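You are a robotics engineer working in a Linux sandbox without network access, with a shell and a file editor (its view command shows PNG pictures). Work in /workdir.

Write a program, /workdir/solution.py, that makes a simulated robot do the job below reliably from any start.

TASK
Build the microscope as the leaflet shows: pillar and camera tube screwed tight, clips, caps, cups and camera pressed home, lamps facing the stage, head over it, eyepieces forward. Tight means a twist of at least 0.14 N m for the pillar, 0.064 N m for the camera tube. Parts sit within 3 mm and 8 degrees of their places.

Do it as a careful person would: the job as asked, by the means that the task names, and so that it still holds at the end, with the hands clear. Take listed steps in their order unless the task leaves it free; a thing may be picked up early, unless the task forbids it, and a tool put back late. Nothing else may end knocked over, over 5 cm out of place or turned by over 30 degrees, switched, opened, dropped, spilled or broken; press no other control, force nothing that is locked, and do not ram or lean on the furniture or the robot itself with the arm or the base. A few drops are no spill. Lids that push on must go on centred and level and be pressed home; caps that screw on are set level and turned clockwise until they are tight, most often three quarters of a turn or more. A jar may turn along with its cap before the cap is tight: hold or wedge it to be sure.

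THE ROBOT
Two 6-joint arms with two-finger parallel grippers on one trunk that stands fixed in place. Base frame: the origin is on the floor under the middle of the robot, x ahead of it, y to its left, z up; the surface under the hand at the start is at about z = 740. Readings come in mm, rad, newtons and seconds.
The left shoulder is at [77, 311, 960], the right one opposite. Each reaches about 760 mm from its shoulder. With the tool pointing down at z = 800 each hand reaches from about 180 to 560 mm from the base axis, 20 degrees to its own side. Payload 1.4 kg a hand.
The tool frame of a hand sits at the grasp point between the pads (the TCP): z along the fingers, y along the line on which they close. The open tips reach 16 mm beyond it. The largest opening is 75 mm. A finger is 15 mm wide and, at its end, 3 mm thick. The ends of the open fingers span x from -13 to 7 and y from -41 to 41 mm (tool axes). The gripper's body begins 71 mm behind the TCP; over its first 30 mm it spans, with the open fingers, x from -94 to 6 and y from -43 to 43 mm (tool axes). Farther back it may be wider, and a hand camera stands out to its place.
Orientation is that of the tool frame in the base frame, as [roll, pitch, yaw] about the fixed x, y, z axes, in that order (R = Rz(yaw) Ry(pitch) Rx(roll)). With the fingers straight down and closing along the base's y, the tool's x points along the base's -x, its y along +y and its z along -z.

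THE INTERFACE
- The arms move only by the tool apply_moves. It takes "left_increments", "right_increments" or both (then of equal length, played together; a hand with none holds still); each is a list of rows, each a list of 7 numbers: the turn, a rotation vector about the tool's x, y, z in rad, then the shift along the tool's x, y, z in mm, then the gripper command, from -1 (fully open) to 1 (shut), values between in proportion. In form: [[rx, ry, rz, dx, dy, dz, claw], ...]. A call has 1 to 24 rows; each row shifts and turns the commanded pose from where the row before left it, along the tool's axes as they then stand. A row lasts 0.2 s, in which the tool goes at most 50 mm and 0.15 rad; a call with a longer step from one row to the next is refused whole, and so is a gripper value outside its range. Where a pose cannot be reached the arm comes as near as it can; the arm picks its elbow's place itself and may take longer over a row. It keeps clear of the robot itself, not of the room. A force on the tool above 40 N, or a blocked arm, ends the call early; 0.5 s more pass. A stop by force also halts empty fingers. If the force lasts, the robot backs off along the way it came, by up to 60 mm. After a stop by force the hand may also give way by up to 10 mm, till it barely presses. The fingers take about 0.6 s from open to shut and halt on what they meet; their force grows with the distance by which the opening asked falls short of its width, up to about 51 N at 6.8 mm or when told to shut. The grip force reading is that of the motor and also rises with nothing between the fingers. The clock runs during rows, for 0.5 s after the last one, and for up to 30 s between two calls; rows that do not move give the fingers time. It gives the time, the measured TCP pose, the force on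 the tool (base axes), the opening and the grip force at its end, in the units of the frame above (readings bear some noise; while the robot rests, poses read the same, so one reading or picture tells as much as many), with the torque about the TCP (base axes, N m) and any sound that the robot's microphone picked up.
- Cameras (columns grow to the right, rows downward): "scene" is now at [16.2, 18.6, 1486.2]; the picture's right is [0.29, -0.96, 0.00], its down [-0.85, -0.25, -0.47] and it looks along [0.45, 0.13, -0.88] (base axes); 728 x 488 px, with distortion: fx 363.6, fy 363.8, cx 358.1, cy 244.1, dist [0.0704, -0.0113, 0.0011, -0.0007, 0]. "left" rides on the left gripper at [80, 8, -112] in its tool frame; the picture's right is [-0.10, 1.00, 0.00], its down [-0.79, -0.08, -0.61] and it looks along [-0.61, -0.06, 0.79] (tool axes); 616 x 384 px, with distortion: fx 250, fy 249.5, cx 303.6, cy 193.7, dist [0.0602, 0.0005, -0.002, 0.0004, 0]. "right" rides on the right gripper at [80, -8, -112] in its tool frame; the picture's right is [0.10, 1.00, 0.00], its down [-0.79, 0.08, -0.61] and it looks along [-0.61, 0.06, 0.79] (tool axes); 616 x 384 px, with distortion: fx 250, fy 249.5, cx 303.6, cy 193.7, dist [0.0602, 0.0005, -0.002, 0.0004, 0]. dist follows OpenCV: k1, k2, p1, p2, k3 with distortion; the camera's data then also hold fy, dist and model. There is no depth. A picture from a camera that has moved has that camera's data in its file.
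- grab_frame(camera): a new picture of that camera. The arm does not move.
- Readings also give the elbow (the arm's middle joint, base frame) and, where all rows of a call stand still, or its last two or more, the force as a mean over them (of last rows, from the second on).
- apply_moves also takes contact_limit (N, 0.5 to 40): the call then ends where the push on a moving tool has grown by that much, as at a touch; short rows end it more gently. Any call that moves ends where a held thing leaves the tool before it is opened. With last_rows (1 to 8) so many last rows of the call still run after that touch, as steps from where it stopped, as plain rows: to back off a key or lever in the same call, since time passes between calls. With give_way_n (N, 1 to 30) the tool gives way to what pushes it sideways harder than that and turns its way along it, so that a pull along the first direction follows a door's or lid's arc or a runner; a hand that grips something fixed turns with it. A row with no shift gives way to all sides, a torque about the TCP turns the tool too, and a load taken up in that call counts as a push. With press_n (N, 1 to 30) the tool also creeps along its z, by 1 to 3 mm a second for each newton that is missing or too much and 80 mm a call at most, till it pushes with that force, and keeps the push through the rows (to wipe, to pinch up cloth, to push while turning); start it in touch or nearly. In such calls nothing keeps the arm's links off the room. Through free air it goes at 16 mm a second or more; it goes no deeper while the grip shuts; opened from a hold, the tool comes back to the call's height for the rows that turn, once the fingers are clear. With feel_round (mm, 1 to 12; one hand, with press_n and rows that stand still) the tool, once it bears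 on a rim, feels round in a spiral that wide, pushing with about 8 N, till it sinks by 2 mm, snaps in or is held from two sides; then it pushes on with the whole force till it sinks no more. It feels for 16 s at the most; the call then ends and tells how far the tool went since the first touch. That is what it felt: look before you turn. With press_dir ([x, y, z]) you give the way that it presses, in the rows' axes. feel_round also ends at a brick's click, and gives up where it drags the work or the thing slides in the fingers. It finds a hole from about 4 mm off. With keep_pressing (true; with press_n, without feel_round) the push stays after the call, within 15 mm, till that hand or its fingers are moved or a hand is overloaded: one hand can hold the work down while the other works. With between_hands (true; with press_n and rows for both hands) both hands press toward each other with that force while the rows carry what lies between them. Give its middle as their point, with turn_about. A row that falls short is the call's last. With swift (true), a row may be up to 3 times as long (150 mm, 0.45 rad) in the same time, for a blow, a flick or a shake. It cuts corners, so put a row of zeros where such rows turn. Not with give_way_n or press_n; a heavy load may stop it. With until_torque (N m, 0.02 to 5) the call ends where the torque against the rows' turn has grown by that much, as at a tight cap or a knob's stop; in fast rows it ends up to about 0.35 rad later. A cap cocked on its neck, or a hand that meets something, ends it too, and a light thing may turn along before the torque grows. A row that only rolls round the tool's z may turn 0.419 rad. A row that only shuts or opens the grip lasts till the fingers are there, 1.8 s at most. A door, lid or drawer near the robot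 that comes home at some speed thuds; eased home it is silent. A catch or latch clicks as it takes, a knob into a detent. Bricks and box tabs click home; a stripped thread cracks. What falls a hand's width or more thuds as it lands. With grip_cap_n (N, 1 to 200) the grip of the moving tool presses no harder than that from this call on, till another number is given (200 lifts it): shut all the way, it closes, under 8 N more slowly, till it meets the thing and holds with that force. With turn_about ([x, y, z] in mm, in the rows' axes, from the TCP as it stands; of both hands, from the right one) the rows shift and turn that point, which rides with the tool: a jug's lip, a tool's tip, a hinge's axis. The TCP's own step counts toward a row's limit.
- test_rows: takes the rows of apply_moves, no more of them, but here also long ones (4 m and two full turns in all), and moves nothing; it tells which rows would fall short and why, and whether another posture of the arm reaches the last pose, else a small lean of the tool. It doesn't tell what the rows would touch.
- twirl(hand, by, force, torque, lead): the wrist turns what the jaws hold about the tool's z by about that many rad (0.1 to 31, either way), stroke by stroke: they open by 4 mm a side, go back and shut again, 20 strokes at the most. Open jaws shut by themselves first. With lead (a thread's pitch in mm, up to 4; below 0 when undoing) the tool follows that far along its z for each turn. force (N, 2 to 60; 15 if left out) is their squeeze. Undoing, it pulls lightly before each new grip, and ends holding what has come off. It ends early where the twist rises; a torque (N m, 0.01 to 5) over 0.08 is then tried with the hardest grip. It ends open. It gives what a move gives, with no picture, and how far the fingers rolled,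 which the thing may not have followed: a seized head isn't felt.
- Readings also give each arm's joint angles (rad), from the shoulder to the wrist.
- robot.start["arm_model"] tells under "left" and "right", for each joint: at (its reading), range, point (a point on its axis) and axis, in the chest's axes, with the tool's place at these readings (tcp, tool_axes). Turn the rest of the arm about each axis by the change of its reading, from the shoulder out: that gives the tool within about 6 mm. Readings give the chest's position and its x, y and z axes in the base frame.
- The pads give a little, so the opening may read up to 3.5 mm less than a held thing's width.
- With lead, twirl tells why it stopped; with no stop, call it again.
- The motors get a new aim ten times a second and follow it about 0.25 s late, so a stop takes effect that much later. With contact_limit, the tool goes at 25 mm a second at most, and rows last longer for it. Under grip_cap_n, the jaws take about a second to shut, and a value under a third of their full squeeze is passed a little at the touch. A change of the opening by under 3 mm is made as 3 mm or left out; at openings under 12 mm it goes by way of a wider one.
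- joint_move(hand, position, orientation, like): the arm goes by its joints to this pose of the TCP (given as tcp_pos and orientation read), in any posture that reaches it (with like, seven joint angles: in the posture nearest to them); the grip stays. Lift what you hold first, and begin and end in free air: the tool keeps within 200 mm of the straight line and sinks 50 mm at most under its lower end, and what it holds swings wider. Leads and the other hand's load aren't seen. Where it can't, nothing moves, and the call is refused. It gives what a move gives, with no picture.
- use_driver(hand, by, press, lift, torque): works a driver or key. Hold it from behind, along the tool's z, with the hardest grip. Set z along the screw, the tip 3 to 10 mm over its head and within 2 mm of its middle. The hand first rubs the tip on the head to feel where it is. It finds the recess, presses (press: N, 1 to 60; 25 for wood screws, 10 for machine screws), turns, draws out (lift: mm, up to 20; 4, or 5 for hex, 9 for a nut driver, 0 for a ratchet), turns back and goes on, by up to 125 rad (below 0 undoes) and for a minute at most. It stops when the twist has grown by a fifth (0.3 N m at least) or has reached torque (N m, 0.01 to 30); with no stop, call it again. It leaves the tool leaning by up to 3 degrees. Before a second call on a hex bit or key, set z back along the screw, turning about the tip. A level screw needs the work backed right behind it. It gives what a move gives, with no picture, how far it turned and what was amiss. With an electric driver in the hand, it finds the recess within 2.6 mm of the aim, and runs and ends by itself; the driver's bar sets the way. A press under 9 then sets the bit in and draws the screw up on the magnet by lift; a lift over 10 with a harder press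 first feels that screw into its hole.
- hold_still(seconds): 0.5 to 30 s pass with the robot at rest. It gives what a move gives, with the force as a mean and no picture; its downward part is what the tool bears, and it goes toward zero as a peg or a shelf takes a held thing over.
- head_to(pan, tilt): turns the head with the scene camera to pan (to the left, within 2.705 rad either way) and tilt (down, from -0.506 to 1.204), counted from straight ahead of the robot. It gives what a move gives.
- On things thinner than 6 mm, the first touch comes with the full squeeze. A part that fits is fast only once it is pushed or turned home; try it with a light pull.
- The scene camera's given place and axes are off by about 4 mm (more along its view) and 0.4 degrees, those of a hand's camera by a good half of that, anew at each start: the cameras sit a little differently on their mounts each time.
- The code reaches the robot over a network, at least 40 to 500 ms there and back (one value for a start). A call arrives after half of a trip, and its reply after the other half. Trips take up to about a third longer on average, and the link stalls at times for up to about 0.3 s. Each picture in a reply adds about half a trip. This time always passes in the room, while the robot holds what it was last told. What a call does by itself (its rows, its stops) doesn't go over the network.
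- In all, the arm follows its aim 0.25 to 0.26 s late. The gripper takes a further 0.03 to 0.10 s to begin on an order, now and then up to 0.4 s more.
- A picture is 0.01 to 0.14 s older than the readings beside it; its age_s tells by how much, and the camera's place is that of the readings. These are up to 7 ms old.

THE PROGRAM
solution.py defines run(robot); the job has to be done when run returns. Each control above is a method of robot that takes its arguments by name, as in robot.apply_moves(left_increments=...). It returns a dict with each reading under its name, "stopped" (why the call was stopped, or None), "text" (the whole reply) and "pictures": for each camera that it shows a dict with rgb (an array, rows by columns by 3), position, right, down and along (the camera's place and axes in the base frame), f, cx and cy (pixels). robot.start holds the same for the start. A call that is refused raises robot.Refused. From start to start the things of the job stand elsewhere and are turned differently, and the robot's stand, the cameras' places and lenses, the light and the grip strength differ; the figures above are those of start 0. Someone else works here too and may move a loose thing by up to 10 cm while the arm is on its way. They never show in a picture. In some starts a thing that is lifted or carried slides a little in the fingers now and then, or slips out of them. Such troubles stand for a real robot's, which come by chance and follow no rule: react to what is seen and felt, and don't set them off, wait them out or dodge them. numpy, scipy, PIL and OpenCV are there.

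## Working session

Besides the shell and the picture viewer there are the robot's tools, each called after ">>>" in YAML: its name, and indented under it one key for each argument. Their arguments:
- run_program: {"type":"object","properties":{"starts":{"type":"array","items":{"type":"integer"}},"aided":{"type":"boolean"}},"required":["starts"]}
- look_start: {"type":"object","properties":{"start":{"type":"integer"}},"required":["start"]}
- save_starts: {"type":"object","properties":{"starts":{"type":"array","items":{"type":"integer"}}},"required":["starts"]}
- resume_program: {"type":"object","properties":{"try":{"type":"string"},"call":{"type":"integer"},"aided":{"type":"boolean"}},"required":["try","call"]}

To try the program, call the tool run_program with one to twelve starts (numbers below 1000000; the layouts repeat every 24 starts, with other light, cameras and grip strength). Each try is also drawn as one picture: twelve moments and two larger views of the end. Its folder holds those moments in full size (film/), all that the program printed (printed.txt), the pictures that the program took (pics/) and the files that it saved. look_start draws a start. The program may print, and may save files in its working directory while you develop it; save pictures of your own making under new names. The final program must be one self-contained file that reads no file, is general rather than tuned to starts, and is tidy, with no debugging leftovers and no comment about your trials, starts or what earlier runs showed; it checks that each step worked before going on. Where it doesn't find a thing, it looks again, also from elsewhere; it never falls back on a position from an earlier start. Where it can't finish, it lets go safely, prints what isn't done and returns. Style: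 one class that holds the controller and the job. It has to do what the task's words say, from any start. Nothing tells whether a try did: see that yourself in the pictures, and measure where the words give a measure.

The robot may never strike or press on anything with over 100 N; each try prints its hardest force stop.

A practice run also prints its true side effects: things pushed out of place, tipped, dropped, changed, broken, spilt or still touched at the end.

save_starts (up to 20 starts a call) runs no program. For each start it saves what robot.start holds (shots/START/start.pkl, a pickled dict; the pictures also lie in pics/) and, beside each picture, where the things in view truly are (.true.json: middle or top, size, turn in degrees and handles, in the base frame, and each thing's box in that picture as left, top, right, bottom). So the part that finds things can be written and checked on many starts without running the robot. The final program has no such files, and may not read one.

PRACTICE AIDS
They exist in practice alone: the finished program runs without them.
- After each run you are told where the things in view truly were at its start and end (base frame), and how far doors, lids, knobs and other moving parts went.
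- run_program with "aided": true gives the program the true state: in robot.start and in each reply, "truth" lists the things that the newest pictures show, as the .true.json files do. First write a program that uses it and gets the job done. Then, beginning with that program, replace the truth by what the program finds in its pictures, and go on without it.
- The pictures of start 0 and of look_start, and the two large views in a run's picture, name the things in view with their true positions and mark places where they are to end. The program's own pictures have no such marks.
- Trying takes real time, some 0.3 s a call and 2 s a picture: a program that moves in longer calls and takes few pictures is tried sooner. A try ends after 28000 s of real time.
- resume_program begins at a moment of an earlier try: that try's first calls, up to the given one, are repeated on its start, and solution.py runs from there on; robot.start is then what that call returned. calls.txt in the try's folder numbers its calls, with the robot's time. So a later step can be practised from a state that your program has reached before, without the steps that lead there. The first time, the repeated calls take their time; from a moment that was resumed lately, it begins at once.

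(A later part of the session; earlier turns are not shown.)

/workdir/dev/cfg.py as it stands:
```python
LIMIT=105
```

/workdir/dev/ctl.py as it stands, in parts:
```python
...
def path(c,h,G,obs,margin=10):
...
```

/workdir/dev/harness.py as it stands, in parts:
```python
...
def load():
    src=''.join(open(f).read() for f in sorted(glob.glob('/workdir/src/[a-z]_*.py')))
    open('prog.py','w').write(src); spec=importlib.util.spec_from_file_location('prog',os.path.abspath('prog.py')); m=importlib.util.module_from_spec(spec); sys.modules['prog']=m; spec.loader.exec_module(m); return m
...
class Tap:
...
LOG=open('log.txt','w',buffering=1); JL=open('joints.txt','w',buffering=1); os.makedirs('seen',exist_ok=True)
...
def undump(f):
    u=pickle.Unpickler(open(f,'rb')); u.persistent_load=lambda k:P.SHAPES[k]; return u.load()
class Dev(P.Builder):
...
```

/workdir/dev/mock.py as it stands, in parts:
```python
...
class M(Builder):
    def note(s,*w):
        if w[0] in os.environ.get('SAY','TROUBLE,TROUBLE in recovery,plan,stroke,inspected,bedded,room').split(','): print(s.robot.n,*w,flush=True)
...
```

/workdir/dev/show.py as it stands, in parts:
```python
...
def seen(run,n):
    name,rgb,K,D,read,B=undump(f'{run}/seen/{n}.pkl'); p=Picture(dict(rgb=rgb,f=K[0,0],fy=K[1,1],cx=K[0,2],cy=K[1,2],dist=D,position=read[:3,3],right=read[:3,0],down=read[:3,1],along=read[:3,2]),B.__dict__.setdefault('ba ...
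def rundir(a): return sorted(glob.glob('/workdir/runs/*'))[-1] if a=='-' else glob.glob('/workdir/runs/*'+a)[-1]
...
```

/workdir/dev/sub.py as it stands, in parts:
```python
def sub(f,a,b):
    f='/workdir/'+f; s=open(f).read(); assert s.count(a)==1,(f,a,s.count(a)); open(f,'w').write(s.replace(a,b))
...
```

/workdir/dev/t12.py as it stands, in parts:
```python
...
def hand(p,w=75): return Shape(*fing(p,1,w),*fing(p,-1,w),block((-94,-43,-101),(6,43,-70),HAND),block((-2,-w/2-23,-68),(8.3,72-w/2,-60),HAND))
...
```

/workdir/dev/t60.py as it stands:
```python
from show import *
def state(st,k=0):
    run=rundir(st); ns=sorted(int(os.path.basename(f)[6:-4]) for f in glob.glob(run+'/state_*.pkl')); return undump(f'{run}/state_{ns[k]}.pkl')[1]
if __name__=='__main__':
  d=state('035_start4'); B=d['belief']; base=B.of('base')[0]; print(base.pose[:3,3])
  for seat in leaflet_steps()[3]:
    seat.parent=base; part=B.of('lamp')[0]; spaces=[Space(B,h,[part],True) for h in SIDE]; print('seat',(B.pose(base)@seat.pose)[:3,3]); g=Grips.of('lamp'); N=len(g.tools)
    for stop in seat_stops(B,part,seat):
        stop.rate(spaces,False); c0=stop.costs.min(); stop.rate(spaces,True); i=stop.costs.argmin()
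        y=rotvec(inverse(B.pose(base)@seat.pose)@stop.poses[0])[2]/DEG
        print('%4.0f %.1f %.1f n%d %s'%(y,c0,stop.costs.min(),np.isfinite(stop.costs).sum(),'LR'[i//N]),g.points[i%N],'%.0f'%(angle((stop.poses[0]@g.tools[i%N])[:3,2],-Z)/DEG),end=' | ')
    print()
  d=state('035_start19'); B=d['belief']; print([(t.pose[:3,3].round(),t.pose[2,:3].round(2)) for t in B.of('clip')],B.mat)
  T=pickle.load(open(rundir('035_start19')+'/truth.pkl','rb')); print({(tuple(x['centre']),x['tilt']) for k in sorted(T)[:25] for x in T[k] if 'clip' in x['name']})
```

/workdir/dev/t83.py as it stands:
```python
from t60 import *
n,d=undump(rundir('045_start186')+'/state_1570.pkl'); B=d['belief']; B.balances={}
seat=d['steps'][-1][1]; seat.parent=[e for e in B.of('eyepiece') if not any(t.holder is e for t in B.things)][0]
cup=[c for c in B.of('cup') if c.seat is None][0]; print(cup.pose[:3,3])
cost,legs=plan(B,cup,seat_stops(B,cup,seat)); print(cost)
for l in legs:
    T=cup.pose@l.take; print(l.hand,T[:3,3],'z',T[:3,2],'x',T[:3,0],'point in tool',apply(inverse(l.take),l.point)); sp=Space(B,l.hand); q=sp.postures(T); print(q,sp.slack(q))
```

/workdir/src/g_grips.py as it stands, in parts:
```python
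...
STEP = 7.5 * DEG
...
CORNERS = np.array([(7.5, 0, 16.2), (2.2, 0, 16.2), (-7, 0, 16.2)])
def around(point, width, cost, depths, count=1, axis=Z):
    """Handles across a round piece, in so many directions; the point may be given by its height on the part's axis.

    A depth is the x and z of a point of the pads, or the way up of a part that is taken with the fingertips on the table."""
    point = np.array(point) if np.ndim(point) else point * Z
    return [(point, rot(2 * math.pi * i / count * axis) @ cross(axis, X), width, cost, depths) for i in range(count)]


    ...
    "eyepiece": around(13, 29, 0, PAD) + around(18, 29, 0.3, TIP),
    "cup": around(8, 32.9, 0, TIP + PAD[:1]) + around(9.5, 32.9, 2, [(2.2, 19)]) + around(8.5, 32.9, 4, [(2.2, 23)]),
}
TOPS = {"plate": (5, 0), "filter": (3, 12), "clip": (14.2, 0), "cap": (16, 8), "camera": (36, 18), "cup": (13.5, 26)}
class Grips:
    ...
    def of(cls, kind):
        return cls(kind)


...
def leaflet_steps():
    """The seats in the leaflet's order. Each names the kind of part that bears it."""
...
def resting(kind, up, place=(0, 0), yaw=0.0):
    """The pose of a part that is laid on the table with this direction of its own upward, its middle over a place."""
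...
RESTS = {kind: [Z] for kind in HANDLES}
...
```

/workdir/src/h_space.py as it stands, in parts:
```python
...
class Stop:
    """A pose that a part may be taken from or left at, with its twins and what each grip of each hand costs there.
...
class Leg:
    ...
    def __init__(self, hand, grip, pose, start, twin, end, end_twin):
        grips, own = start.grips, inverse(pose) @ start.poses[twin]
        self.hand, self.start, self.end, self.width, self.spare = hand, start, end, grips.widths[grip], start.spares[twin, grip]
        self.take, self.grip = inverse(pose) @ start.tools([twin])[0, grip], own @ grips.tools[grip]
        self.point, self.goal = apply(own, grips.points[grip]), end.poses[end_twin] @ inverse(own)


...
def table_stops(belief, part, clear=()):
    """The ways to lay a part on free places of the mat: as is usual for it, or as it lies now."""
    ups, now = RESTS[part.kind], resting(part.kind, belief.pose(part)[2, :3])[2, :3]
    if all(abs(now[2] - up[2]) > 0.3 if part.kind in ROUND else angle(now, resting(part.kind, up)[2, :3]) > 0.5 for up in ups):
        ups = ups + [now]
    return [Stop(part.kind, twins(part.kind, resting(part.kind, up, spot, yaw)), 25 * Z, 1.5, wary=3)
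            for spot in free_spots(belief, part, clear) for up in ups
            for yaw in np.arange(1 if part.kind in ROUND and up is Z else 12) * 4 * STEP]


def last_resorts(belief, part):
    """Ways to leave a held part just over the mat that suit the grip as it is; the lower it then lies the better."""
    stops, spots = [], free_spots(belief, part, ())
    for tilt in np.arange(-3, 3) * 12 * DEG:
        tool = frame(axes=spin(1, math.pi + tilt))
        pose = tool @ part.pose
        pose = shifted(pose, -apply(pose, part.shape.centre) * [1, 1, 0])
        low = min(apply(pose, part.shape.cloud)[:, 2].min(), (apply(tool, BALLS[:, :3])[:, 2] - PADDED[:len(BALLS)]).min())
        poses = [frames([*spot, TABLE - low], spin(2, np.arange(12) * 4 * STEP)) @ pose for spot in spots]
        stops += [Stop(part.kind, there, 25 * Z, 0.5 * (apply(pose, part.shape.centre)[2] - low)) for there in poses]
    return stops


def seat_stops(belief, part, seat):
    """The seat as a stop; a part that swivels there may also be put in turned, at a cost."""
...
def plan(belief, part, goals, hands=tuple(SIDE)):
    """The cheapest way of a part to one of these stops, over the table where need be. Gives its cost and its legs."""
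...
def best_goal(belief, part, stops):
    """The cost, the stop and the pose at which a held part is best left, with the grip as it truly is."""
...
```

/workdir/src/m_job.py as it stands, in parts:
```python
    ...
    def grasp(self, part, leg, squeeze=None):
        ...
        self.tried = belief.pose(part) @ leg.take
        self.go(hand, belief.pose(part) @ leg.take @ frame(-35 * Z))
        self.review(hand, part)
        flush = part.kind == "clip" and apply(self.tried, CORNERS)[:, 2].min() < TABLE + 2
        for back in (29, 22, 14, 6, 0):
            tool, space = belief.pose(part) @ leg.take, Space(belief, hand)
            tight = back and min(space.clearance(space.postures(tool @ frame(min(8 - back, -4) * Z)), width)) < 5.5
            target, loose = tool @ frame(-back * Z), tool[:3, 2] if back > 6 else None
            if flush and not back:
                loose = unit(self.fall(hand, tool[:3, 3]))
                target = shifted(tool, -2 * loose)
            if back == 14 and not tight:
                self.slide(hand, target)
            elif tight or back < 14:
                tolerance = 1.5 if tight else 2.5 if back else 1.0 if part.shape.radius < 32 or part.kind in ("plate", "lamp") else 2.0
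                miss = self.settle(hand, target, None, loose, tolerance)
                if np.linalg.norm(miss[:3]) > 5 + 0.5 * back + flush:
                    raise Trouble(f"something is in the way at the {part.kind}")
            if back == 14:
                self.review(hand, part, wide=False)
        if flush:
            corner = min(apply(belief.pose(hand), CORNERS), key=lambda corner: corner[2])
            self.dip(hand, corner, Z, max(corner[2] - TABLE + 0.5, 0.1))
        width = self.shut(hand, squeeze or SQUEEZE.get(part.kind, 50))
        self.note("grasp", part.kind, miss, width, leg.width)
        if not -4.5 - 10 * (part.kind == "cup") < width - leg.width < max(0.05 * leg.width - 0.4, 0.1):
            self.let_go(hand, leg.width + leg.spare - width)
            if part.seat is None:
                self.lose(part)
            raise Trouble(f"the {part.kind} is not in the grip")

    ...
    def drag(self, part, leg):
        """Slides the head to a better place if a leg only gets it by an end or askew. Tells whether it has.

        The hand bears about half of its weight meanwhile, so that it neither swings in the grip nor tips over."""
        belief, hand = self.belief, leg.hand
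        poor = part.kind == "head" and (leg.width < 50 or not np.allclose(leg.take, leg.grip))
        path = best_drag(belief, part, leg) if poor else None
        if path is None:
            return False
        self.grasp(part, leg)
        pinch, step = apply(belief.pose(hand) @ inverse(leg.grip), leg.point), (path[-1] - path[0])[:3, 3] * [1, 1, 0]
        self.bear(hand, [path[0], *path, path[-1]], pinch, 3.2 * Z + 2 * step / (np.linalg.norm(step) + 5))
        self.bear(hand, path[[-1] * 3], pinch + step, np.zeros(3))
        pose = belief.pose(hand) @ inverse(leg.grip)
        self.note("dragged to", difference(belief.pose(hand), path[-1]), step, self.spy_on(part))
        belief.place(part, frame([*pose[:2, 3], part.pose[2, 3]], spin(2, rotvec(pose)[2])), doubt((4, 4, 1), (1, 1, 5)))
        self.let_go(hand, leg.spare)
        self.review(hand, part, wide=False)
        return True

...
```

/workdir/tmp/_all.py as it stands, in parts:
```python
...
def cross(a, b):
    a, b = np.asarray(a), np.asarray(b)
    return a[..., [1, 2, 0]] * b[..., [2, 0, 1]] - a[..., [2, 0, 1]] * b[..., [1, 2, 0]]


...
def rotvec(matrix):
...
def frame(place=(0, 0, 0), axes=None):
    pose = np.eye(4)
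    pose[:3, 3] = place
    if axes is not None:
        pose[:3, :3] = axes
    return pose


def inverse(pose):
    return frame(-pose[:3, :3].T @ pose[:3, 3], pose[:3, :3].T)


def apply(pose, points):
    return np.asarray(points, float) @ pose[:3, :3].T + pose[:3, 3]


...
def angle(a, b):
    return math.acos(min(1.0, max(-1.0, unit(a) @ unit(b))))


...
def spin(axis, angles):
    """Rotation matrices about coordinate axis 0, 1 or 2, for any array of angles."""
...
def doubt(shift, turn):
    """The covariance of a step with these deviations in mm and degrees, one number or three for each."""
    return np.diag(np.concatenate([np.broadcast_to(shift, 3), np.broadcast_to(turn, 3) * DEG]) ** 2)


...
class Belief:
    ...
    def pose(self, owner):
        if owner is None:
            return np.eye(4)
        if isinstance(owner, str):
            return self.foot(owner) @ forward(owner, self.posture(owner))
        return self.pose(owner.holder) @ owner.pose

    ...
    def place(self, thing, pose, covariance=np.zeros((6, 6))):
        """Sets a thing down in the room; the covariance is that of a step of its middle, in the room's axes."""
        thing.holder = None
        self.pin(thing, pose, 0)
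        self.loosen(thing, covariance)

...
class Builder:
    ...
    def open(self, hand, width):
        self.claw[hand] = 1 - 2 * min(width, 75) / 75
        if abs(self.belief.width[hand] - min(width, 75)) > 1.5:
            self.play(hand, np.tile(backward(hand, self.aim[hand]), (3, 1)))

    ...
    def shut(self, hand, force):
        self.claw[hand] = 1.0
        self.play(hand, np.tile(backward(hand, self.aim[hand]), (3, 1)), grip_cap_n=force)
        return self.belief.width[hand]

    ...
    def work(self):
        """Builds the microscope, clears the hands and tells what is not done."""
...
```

```bash
cd /workdir/dev; python - <<'EOF'
from sub import *
sub('src/m_job.py','''            if flush and not back:
''','''            if (flush or leg.weak) and not back:
''')
sub('src/m_job.py','''> 5 + 0.5 * back + flush:''','''> 5 + 0.5 * back + flush + 3 * leg.weak:''')
sub('src/m_job.py','''        if flush:
            corner = min(apply(belief.pose(hand), CORNERS), key=lambda corner: corner[2])
            self.dip(hand, corner, Z, max(corner[2] - TABLE + 0.5, 0.1))
        width = self.shut(hand, squeeze or SQUEEZE.get(part.kind, 50))
''','''        if flush or leg.weak:
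            corner = min(apply(belief.pose(hand), CORNERS), key=lambda corner: corner[2])
            level = TABLE - 0.5 if flush else apply(tool, CORNERS)[:, 2].min() - 1.5
            self.dip(hand, corner, Z, max(corner[2] - level, 0.1))
        width = self.shut(hand, squeeze or (12 if leg.weak else SQUEEZE.get(part.kind, 50)))
''')
sub('src/m_job.py','''        belief.place(part, frame([*pose[:2, 3], part.pose[2, 3]], spin(2, rotvec(pose)[2])), doubt((4, 4, 1), (1, 1, 5)))
''','''        axes = spin(2, rotvec(pose @ inverse(part.pose))[2]) @ part.pose[:3, :3]
        belief.place(part, frame([*pose[:2, 3], part.pose[2, 3]], axes), doubt((4, 4, 1), (1, 1, 5)))
''')
sub('src/h_space.py','''        self.point, self.goal = apply(own, grips.points[grip]), end.poses[end_twin] @ inverse(own)
''','''        self.point, self.goal, self.weak = apply(own, grips.points[grip]), end.poses[end_twin] @ inverse(own), grips.weak[grip]
''')
sub('src/g_grips.py','''around(9.5, 32.9, 2, [(2.2, 19)]) + around(8.5, 32.9, 4, [(2.2, 23)]),''','''around(9.5, 32.9, 2, [(2.2, 19)])
    + [h for x, z, cost in ((6.5, 17.5, 1), (4.5, 20, 2.5), (2.2, 23, 5.5), (0, 26, 9)) for h in around(8.5, 32.9, cost, [(x, z)])],''')
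sub('src/h_space.py','''    """The ways to lay a part on free places of the mat: as is usual for it, or as it lies now."""
    ups, now = RESTS[part.kind], resting(part.kind, belief.pose(part)[2, :3])[2, :3]
''','''    """The ways to lay a part on free places of the mat: as is usual for it, or as it lies now.
    A head that lies on its side or its top may also be laid on its front or its back."""
    ups, now = RESTS[part.kind], resting(part.kind, belief.pose(part)[2, :3])[2, :3]
    if part.kind == "head" and now[2] < 0.35:
        ups = ups + [Y, -Y]
''')
sub('src/h_space.py','''    for tilt in np.arange(-3, 3) * 12 * DEG:
''','''    for tilt in np.arange(-8, 5) * STEP:
''')
sub('src/h_space.py','''        stops += [Stop(part.kind, there, 25 * Z, 0.5 * (apply(pose, part.shape.centre)[2] - low)) for there in poses]
''','''        cost = 0.5 * (apply(pose, part.shape.centre)[2] - low) + 25 * max(-pose[2, 2], 0) * (part.kind == "head")
        stops += [Stop(part.kind, there, 25 * Z, cost) for there in poses]
''')
sub('src/h_space.py','''the lower it then lies the better."""''','''the lower it then lies the better,
    and the head had best not come to stand on its top."""''')
EOF
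python t83.py; cat > t85.py <<'EOF'
from t60 import *
def lev(pose,leg):
    T=pose@leg.grip; return abs(cross(apply(pose,SHAPES['head'].centre)-apply(pose,leg.point),Z)@T[:3,1])
run=rundir('045_start184')
def show(B,h,seat):
    t=time.time(); cost,legs=plan(B,h,seat_stops(B,h,seat)); pose=h.pose; out=[]
    for l in legs: out.append('%s w%.0f p%s lever %.0f>%.0f tilt %.0f>%.0f up %s'%(l.hand[0],l.width,np.round(l.point).astype(int),lev(pose,l),lev(l.goal,l),angle((pose@l.grip)[:3,2],-Z)/DEG,angle((l.goal@l.grip)[:3,2],-Z)/DEG,l.goal[2,:3])); pose=l.goal
    print(np.round(h.pose[:3,3]),'up',h.pose[2,:3],'%.1f'%cost,'%.1fs'%(time.time()-t),*out,sep='\n   ',flush=True)
for k in (1175,1255):
    n,d=undump(f'{run}/state_{k}.pkl'); B=d['belief']; B.failed=[]; h=B.of('head')[0]; seat=leaflet_steps()[8][0]; seat.parent=B.of('arm')[0]; show(B,h,seat)
name,p,B=seen(run,1200); h=B.of('head')[0]; print(B.pose(h)[2,:3]); c,s,g=best_goal(B,h,table_stops(B,h)); print(c,g)
c,s,g=best_goal(B,h,last_resorts(B,h)); print(c,g[:3,3],g[2,:3],resting('head',g[2,:3])[2,:3],angle((g@inverse(h.pose))[:3,2],-Z)/DEG)
for u in (X,-X,Y,-Y,-Z): print(u,resting('head',u)[2,:3])
EOF
python t85.py; cat sol_mech.py; cat harness.py | cut -c1-260
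```

```text
[ 769.06 -217.1   740.3 ]
19.915916283889384
right [ 751.82 -217.22  764.31] z [ 0.8   0.01 -0.6 ] x [-0.6  -0.02 -0.8 ] point in tool [ 2.2 -0.  23. ]
[0.15 1.5  0.48 0.25 0.11 0.07] 0.06526003766977304
left [ 767.53 -212.69  762.15] z [ 0.18 -0.59 -0.79] x [-0.21  0.76 -0.62] point in tool [ 5.  -0.  13.7]
[-0.58  1.56 -6.79  0.81  0.42  0.59] -7.05736120090407
[ 741. -160.  777.]
   up
   [-0.95 -0.31 -0.01]
   14.3
   5.1s
   r w62 p[ 0  0 17] lever 8>7 tilt 58>64 up [-0.95 -0.3   0.11]
   l w36 p[-37 -39  42] lever 9>37 tilt 19>75 up [-0.    0.01  1.  ]
[ 328. -165.  810.]
   up
   [-0.01 -0.35 -0.94]
   17.9
   4.9s
   l w62 p[ 0  0 17] lever 13>10 tilt 26>46 up [ 0.   -1.   -0.02]
   l w36 p[-37 -38  42] lever 1>37 tilt 90>90 up [0.01 0.   1.  ]
[-0.94 -0.3  -0.18]
1.9682955130390074 [[  1.     0.     0.   339.26]
 [  0.    -0.02   1.    73.05]
 [  0.    -1.    -0.02 772.09]
 [  0.     0.     0.     1.  ]]
25.157087421963347 [333.7   74.63 779.35] [-0.51 -0.86  0.04] [-0.44 -0.86  0.26] 59.999999999999844
[1. 0. 0.] [ 0.95 -0.3   0.11]
[-1. -0. -0.] [-0.95 -0.3   0.11]
[0. 1. 0.] [0.   0.87 0.48]
[-0. -1. -0.] [ 0.   -1.   -0.02]
[-0. -0. -1.] [ 0.   -0.35 -0.94]
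exec(open('/workdir/dev/harness.py').read())
def run(robot):
    global AIDED
    AIDED='truth' in robot.start; b=Dev(Tap(robot)); cfg={}; exec(open('/workdir/dev/cfg.py').read(),cfg)
    b.limit=cfg.get('LIMIT',999); S=int(os.getcwd().split('start')[-1].split('_')[0])
    if cfg.get('STATE'): b.restore(glob.glob('/workdir/runs/'+cfg['STATE'])[0]); b.survey=lambda:None
    try:
        if 'before' in cfg: cfg['before'](b,P,np,S)
        b.work(); b.note('== END')
    except SystemExit: b.note('== TIME UP')
    except Exception: LOG.write('CRASH '+traceback.format_exc())
import sys,os,glob,json,pickle,time,importlib.util,traceback
os.environ['OMP_NUM_THREADS']=os.environ['OPENBLAS_NUM_THREADS']='1'
import numpy as np, cv2
cv2.setNumThreads(1)
def load():
    src=''.join(open(f).read() for f in sorted(glob.glob('/workdir/src/[a-z]_*.py')))
    open('prog.py','w').write(src); spec=importlib.util.spec_from_file_location('prog',os.path.abspath('prog.py')); m=importlib.util.module_from_spec(spec); sys.modules['prog']=m; spec.loader.exec_module(m); return m
sys.path.insert(0,'/workdir/dev'); P=load(); np.set_printoptions(precision=1,suppress=True,linewidth=220)
class Tap:
    def __init__(s,robot): s.r=robot; s.n=0; s.start=robot.start; s.Refused=robot.Refused; s.sounds=[]; s.truth=None
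    def __getattr__(s,k):
        f=getattr(s.r,k)
        def g(**kw):
            s.n+=1; r=f(**kw)
            for l in r['text'].split('\n'):
                if any(w in l.lower() for w in('sound','click','thud','crack','hear')): s.sounds.append(l); LOG.write('   SOUND %d %s %s\n'%(s.n,l,r.get('heard')))
            if r.get('truth'): s.truth=r['truth']
            if 'reach' in r['text']: LOG.write('   REACH %d %s\n'%(s.n,[l for l in r['text'].split('\n') if 'reach' in l]))
            if r.get('stopped'): LOG.write('   STOP %d %s\n'%(s.n,r['stopped']))
            return r
        return g
LOG=open('log.txt','w',buffering=1); JL=open('joints.txt','w',buffering=1); os.makedirs('seen',exist_ok=True)
def fmt(w):
    if isinstance(w,np.ndarray) and w.shape==(6,): return '[%.1f %.1f %.1f|%.1f %.1f %.1f]'%(*w[:3],*np.degrees(w[3:]))
    if isinstance(w,(float,np.floating)): return '%.2f'%w
    if isinstance(w,(list,tuple)): return '('+' '.join(map(fmt,w))+')'
    return str(w)
SH={id(v):k for k,v in P.SHAPES.items()}
def dump(obj,f):
    p=pickle.Pickler(open(f,'wb')); p.persistent_id=lambda o:SH.get(id(o)) if isinstance(o,P.Shape) else None; p.dump(obj)
def undump(f):
    u=pickle.Unpickler(open(f,'rb')); u.persistent_load=lambda k:P.SHAPES[k]; return u.load()
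class Dev(P.Builder):
    def note(s,*w): LOG.write('%d '%s.robot.n+' '.join(map(fmt,w))+s.err+'\n'); s.err=''
    err=''
    def spy(s,hand):
        if not AIDED: return ''
        if not s.robot.truth: s.robot.grab_frame(camera=hand)
        return [(x['name'][-6:],x['centre'][2],x['yaw']) for x in s.things() if x['name'] in('pillar','camera tube','microscope head','focus arm') and x['centre'][2]>840]
    def spy_on(s,part):
        if s.robot.truth: s.against(part)
        return ''
    def things(s): T=s.robot.truth or []; return T['things'] if isinstance(T,dict) else T
    def look(s,name,*a,**k):
        s.robot.truth=None; n=s.robot.n+1
        try: return super().look(name,*a,**k)
        finally:
            p=s.view.picture
            if a and s.robot.truth: s.against(a[-1] if a[-1].holder is not None or a[0].holder is None else a[0])
            dump((s.view.name,p.rgb,p.lens,p.distortion,p.read,s.belief),'seen/%d.pkl'%n)
            if AIDED: TRUTH[n]=s.things()
    def miss(s,t,T):
        B=s.belief; m=P.apply(B.pose(t),t.shape.middle); c=[x for x in T if NAMES.get(x['name'])==t.kind]
        if not c: return None
        x=min(c,key=lambda x:np.linalg.norm(m-x['centre'])); return m-x['centre'],x
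    def against(s,t):
        B=s.belief; T=s.things(); e,b=s.miss(t,T),s.miss(t.seat.parent if t.seat else B.things[1],T)
        if e: s.err=' ~%s t%.0f/%s y%s z%s'%((e[0]-(b[0] if b else 0)).round(1),P.angle(B.pose(t)[:3,2],P.Z)/P.DEG,e[1]['tilt'],e[1]['yaw'],e[1]['centre'][2])
    def search(s,everywhere):
        s.note('SEARCH',everywhere,[t.kind for t in s.belief.things if t.lost]); n=s.robot.n; lost=[t for t in s.belief.things if t.lost]; super().search(everywhere)
        T=[x for k,v in TRUTH.items() if k>n for x in v]; b=s.miss(s.belief.things[1],T); out=[]
        for t in lost:
            e=None if t.lost else s.miss(t,T)
            if t.lost or (e and np.linalg.norm(e[0]-(b[0] if b else 0))>7): out.append(t.kind+(' LOST' if t.lost else str(e[0].round())))
        import resource; s.note('SEARCHED',out,'MB',resource.getrusage(0).ru_maxrss//1024); s.save('search')
    def play(s,hand,aims,**k):
        try: super().play(hand,aims,**k)
        finally:
            r=s.belief.read[hand]; JL.write('%d %s lag %s fr %s tcp %s w %.1f f %s\n'%(s.robot.n,hand[0],((P.backward(hand,s.aim[hand])-r-s.lead(hand,r))*1e3).round(),(s.friction(hand,r)*1e3).round(),s.belief.pose(hand)[:3,3],s.belief.width[hand],np.array(s.re
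        if time.time()>T0+s.limit*60 or os.path.getsize('/workdir/tmp/crashes')>=s.crashes: raise SystemExit
    limit=999; crashes=7
    def recover(s):
        try: super().recover()
        except s.setbacks as e: s.note('TROUBLE in recovery',e); raise
    def abandon(s,h): s.note('TROUBLE ABANDON',h); super().abandon(h)
    def save(s,tag):
        dump((s.robot.n,{k:v for k,v in s.__dict__.items() if k not in('robot','view','reply','setbacks')}),'state_%d.pkl'%s.robot.n); pickle.dump(TRUTH,open('truth.pkl','wb'))
        s.note('== SAVED',tag,'clock %.0f cpu %.0f real %.0f'%(s.reply['clock'],time.process_time(),time.time()-T0))
    def restore(s,f):
        s.robot.n,d=undump(f); s.__dict__.update(d); s.drift={h:20 for h in P.SIDE}; s.take(s.robot.start)
    def achieve(s,seat):
        if seat.kind in s.skip and seat.part is None: return None
        n=s.robot.n
        try: why=super().achieve(seat)
        except Exception:
            LOG.write('CRASH '+traceback.format_exc()); why='crash'; open('/workdir/tmp/crashes','a').write('x')
            seat.flaw='crash'
            try: s.recover()
            except Exception: LOG.write('CRASH '+traceback.format_exc())
        if s.robot.n>n or why: s.note('== FAILED' if why else '== DONE',seat.kind,why or ''); s.save(seat.kind)
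        return why
    def build(s):
        s.survey()
        for step in s.steps:
            for i,seat in enumerate(step):
                bearers=[t for t in s.belief.of(seat.on) if t.seat or seat.on=='base']
                if not bearers: continue
                seat.parent=bearers[i%len(bearers)]; s.achieve(seat)
                if seat.part is None and seat.kind in('pillar','sleeve','arm','head'): return
            if step[0].kind=='tube': s.achieve(seat.parent.seat)
        s.square_up()
    skip=()
TRUTH={}; T0=time.time(); AIDED=False
NAMES={'microscope base':'base','blue filter':'filter','stage plate':'plate','spot lamp':'lamp','spacer sleeve':'sleeve','focus arm':'arm','microscope head':'head','eyepiece':'eyepiece','stage clip':'clip','pillar':'pillar','pillar cap':'cap','camera tube':'tu
```

```bash
cd /workdir/dev; cat > pack.py <<'EOF'
"pack.py LIMIT [hook file] -> /workdir/solution.py: program + logging harness in one file"
import glob,sys,re
src=''.join(open(f).read() for f in sorted(glob.glob('/workdir/src/[a-z]_*.py'))); h=open('/workdir/dev/harness.py').read()
a,b=h.index('def load():'),h.index('np.set_printoptions')
h=h[:a]+'import types\nSRC=%r\nP=types.ModuleType("prog"); sys.modules["prog"]=P; open("prog.py","w").write(SRC); exec(compile(SRC,"prog.py","exec"),P.__dict__)\n'%src+h[b:]
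h=h.replace(" or os.path.getsize('/workdir/tmp/crashes')>=s.crashes",'').replace("; open('/workdir/tmp/crashes','a').write('x')",'')
h+='\n'+(open(sys.argv[2]).read() if len(sys.argv)>2 else 'def job(b): b.work()\n')+'''
def run(robot):
    global AIDED
    AIDED='truth' in robot.start; b=Dev(Tap(robot)); b.limit=%s
    try: job(b); b.note('== END')
    except SystemExit: b.note('== TIME UP')
    except Exception: LOG.write('CRASH '+traceback.format_exc())
'''%sys.argv[1]
open('/workdir/solution.py','w').write(h); print(len(h),'/workdir' in h)
EOF
python pack.py 100; mkdir -p /tmp/x && cd /tmp/x && python -c "exec(open('/workdir/solution.py').read()); print(Dev)"; cd /workdir/dev; cp -r ../src ../bak/src_046
(SAY="TROUBLE,plan" python mock.py 045_start186 1570 'b.belief.balances={}; b.build=lambda: b.achieve((b.steps[-1][1].__setattr__("parent",[e for e in b.belief.of("eyepiece") if not any(t.holder is e for t in b.belief.things)][0]),b.steps[-1][1])[1])' 2>&1 | grep -v "^Not done" | tail -8) & (SAY="TROUBLE,plan,dragged to" python mock.py 045_start173 $(grep "SAVED cap" ../runs/045_start173/log.txt | cut -d' ' -f1) 'b.belief.balances={}; s=b.steps[8][0]; s.parent=b.belief.of("arm")[0]; b.build=lambda: b.achieve(s)' 2>&1 | grep -v "^Not done"| tail -8); wait
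```

```text
196472 False
<class '__main__.Dev'>
1 plan head 10.995610298214523 [('right', np.float64(75.2072960666969))]
16 dragged to [-0.31 -0.49 -1.62 -0.    0.    0.  ] [-13.33  31.14   0.  ] 
18 plan head 5.906059970759985 [('right', np.float64(75.20729606669688))]
calls 68 cpu 8.022029399871826
1 plan cup 19.915916283889384 [('right', np.float64(52.50000000000043)), ('left', np.float64(66.26727132264972))]
18 plan cup 1.1780579140058385 [('left', np.float64(66.26727132264972))]
calls 46 cpu 12.632652044296265
```

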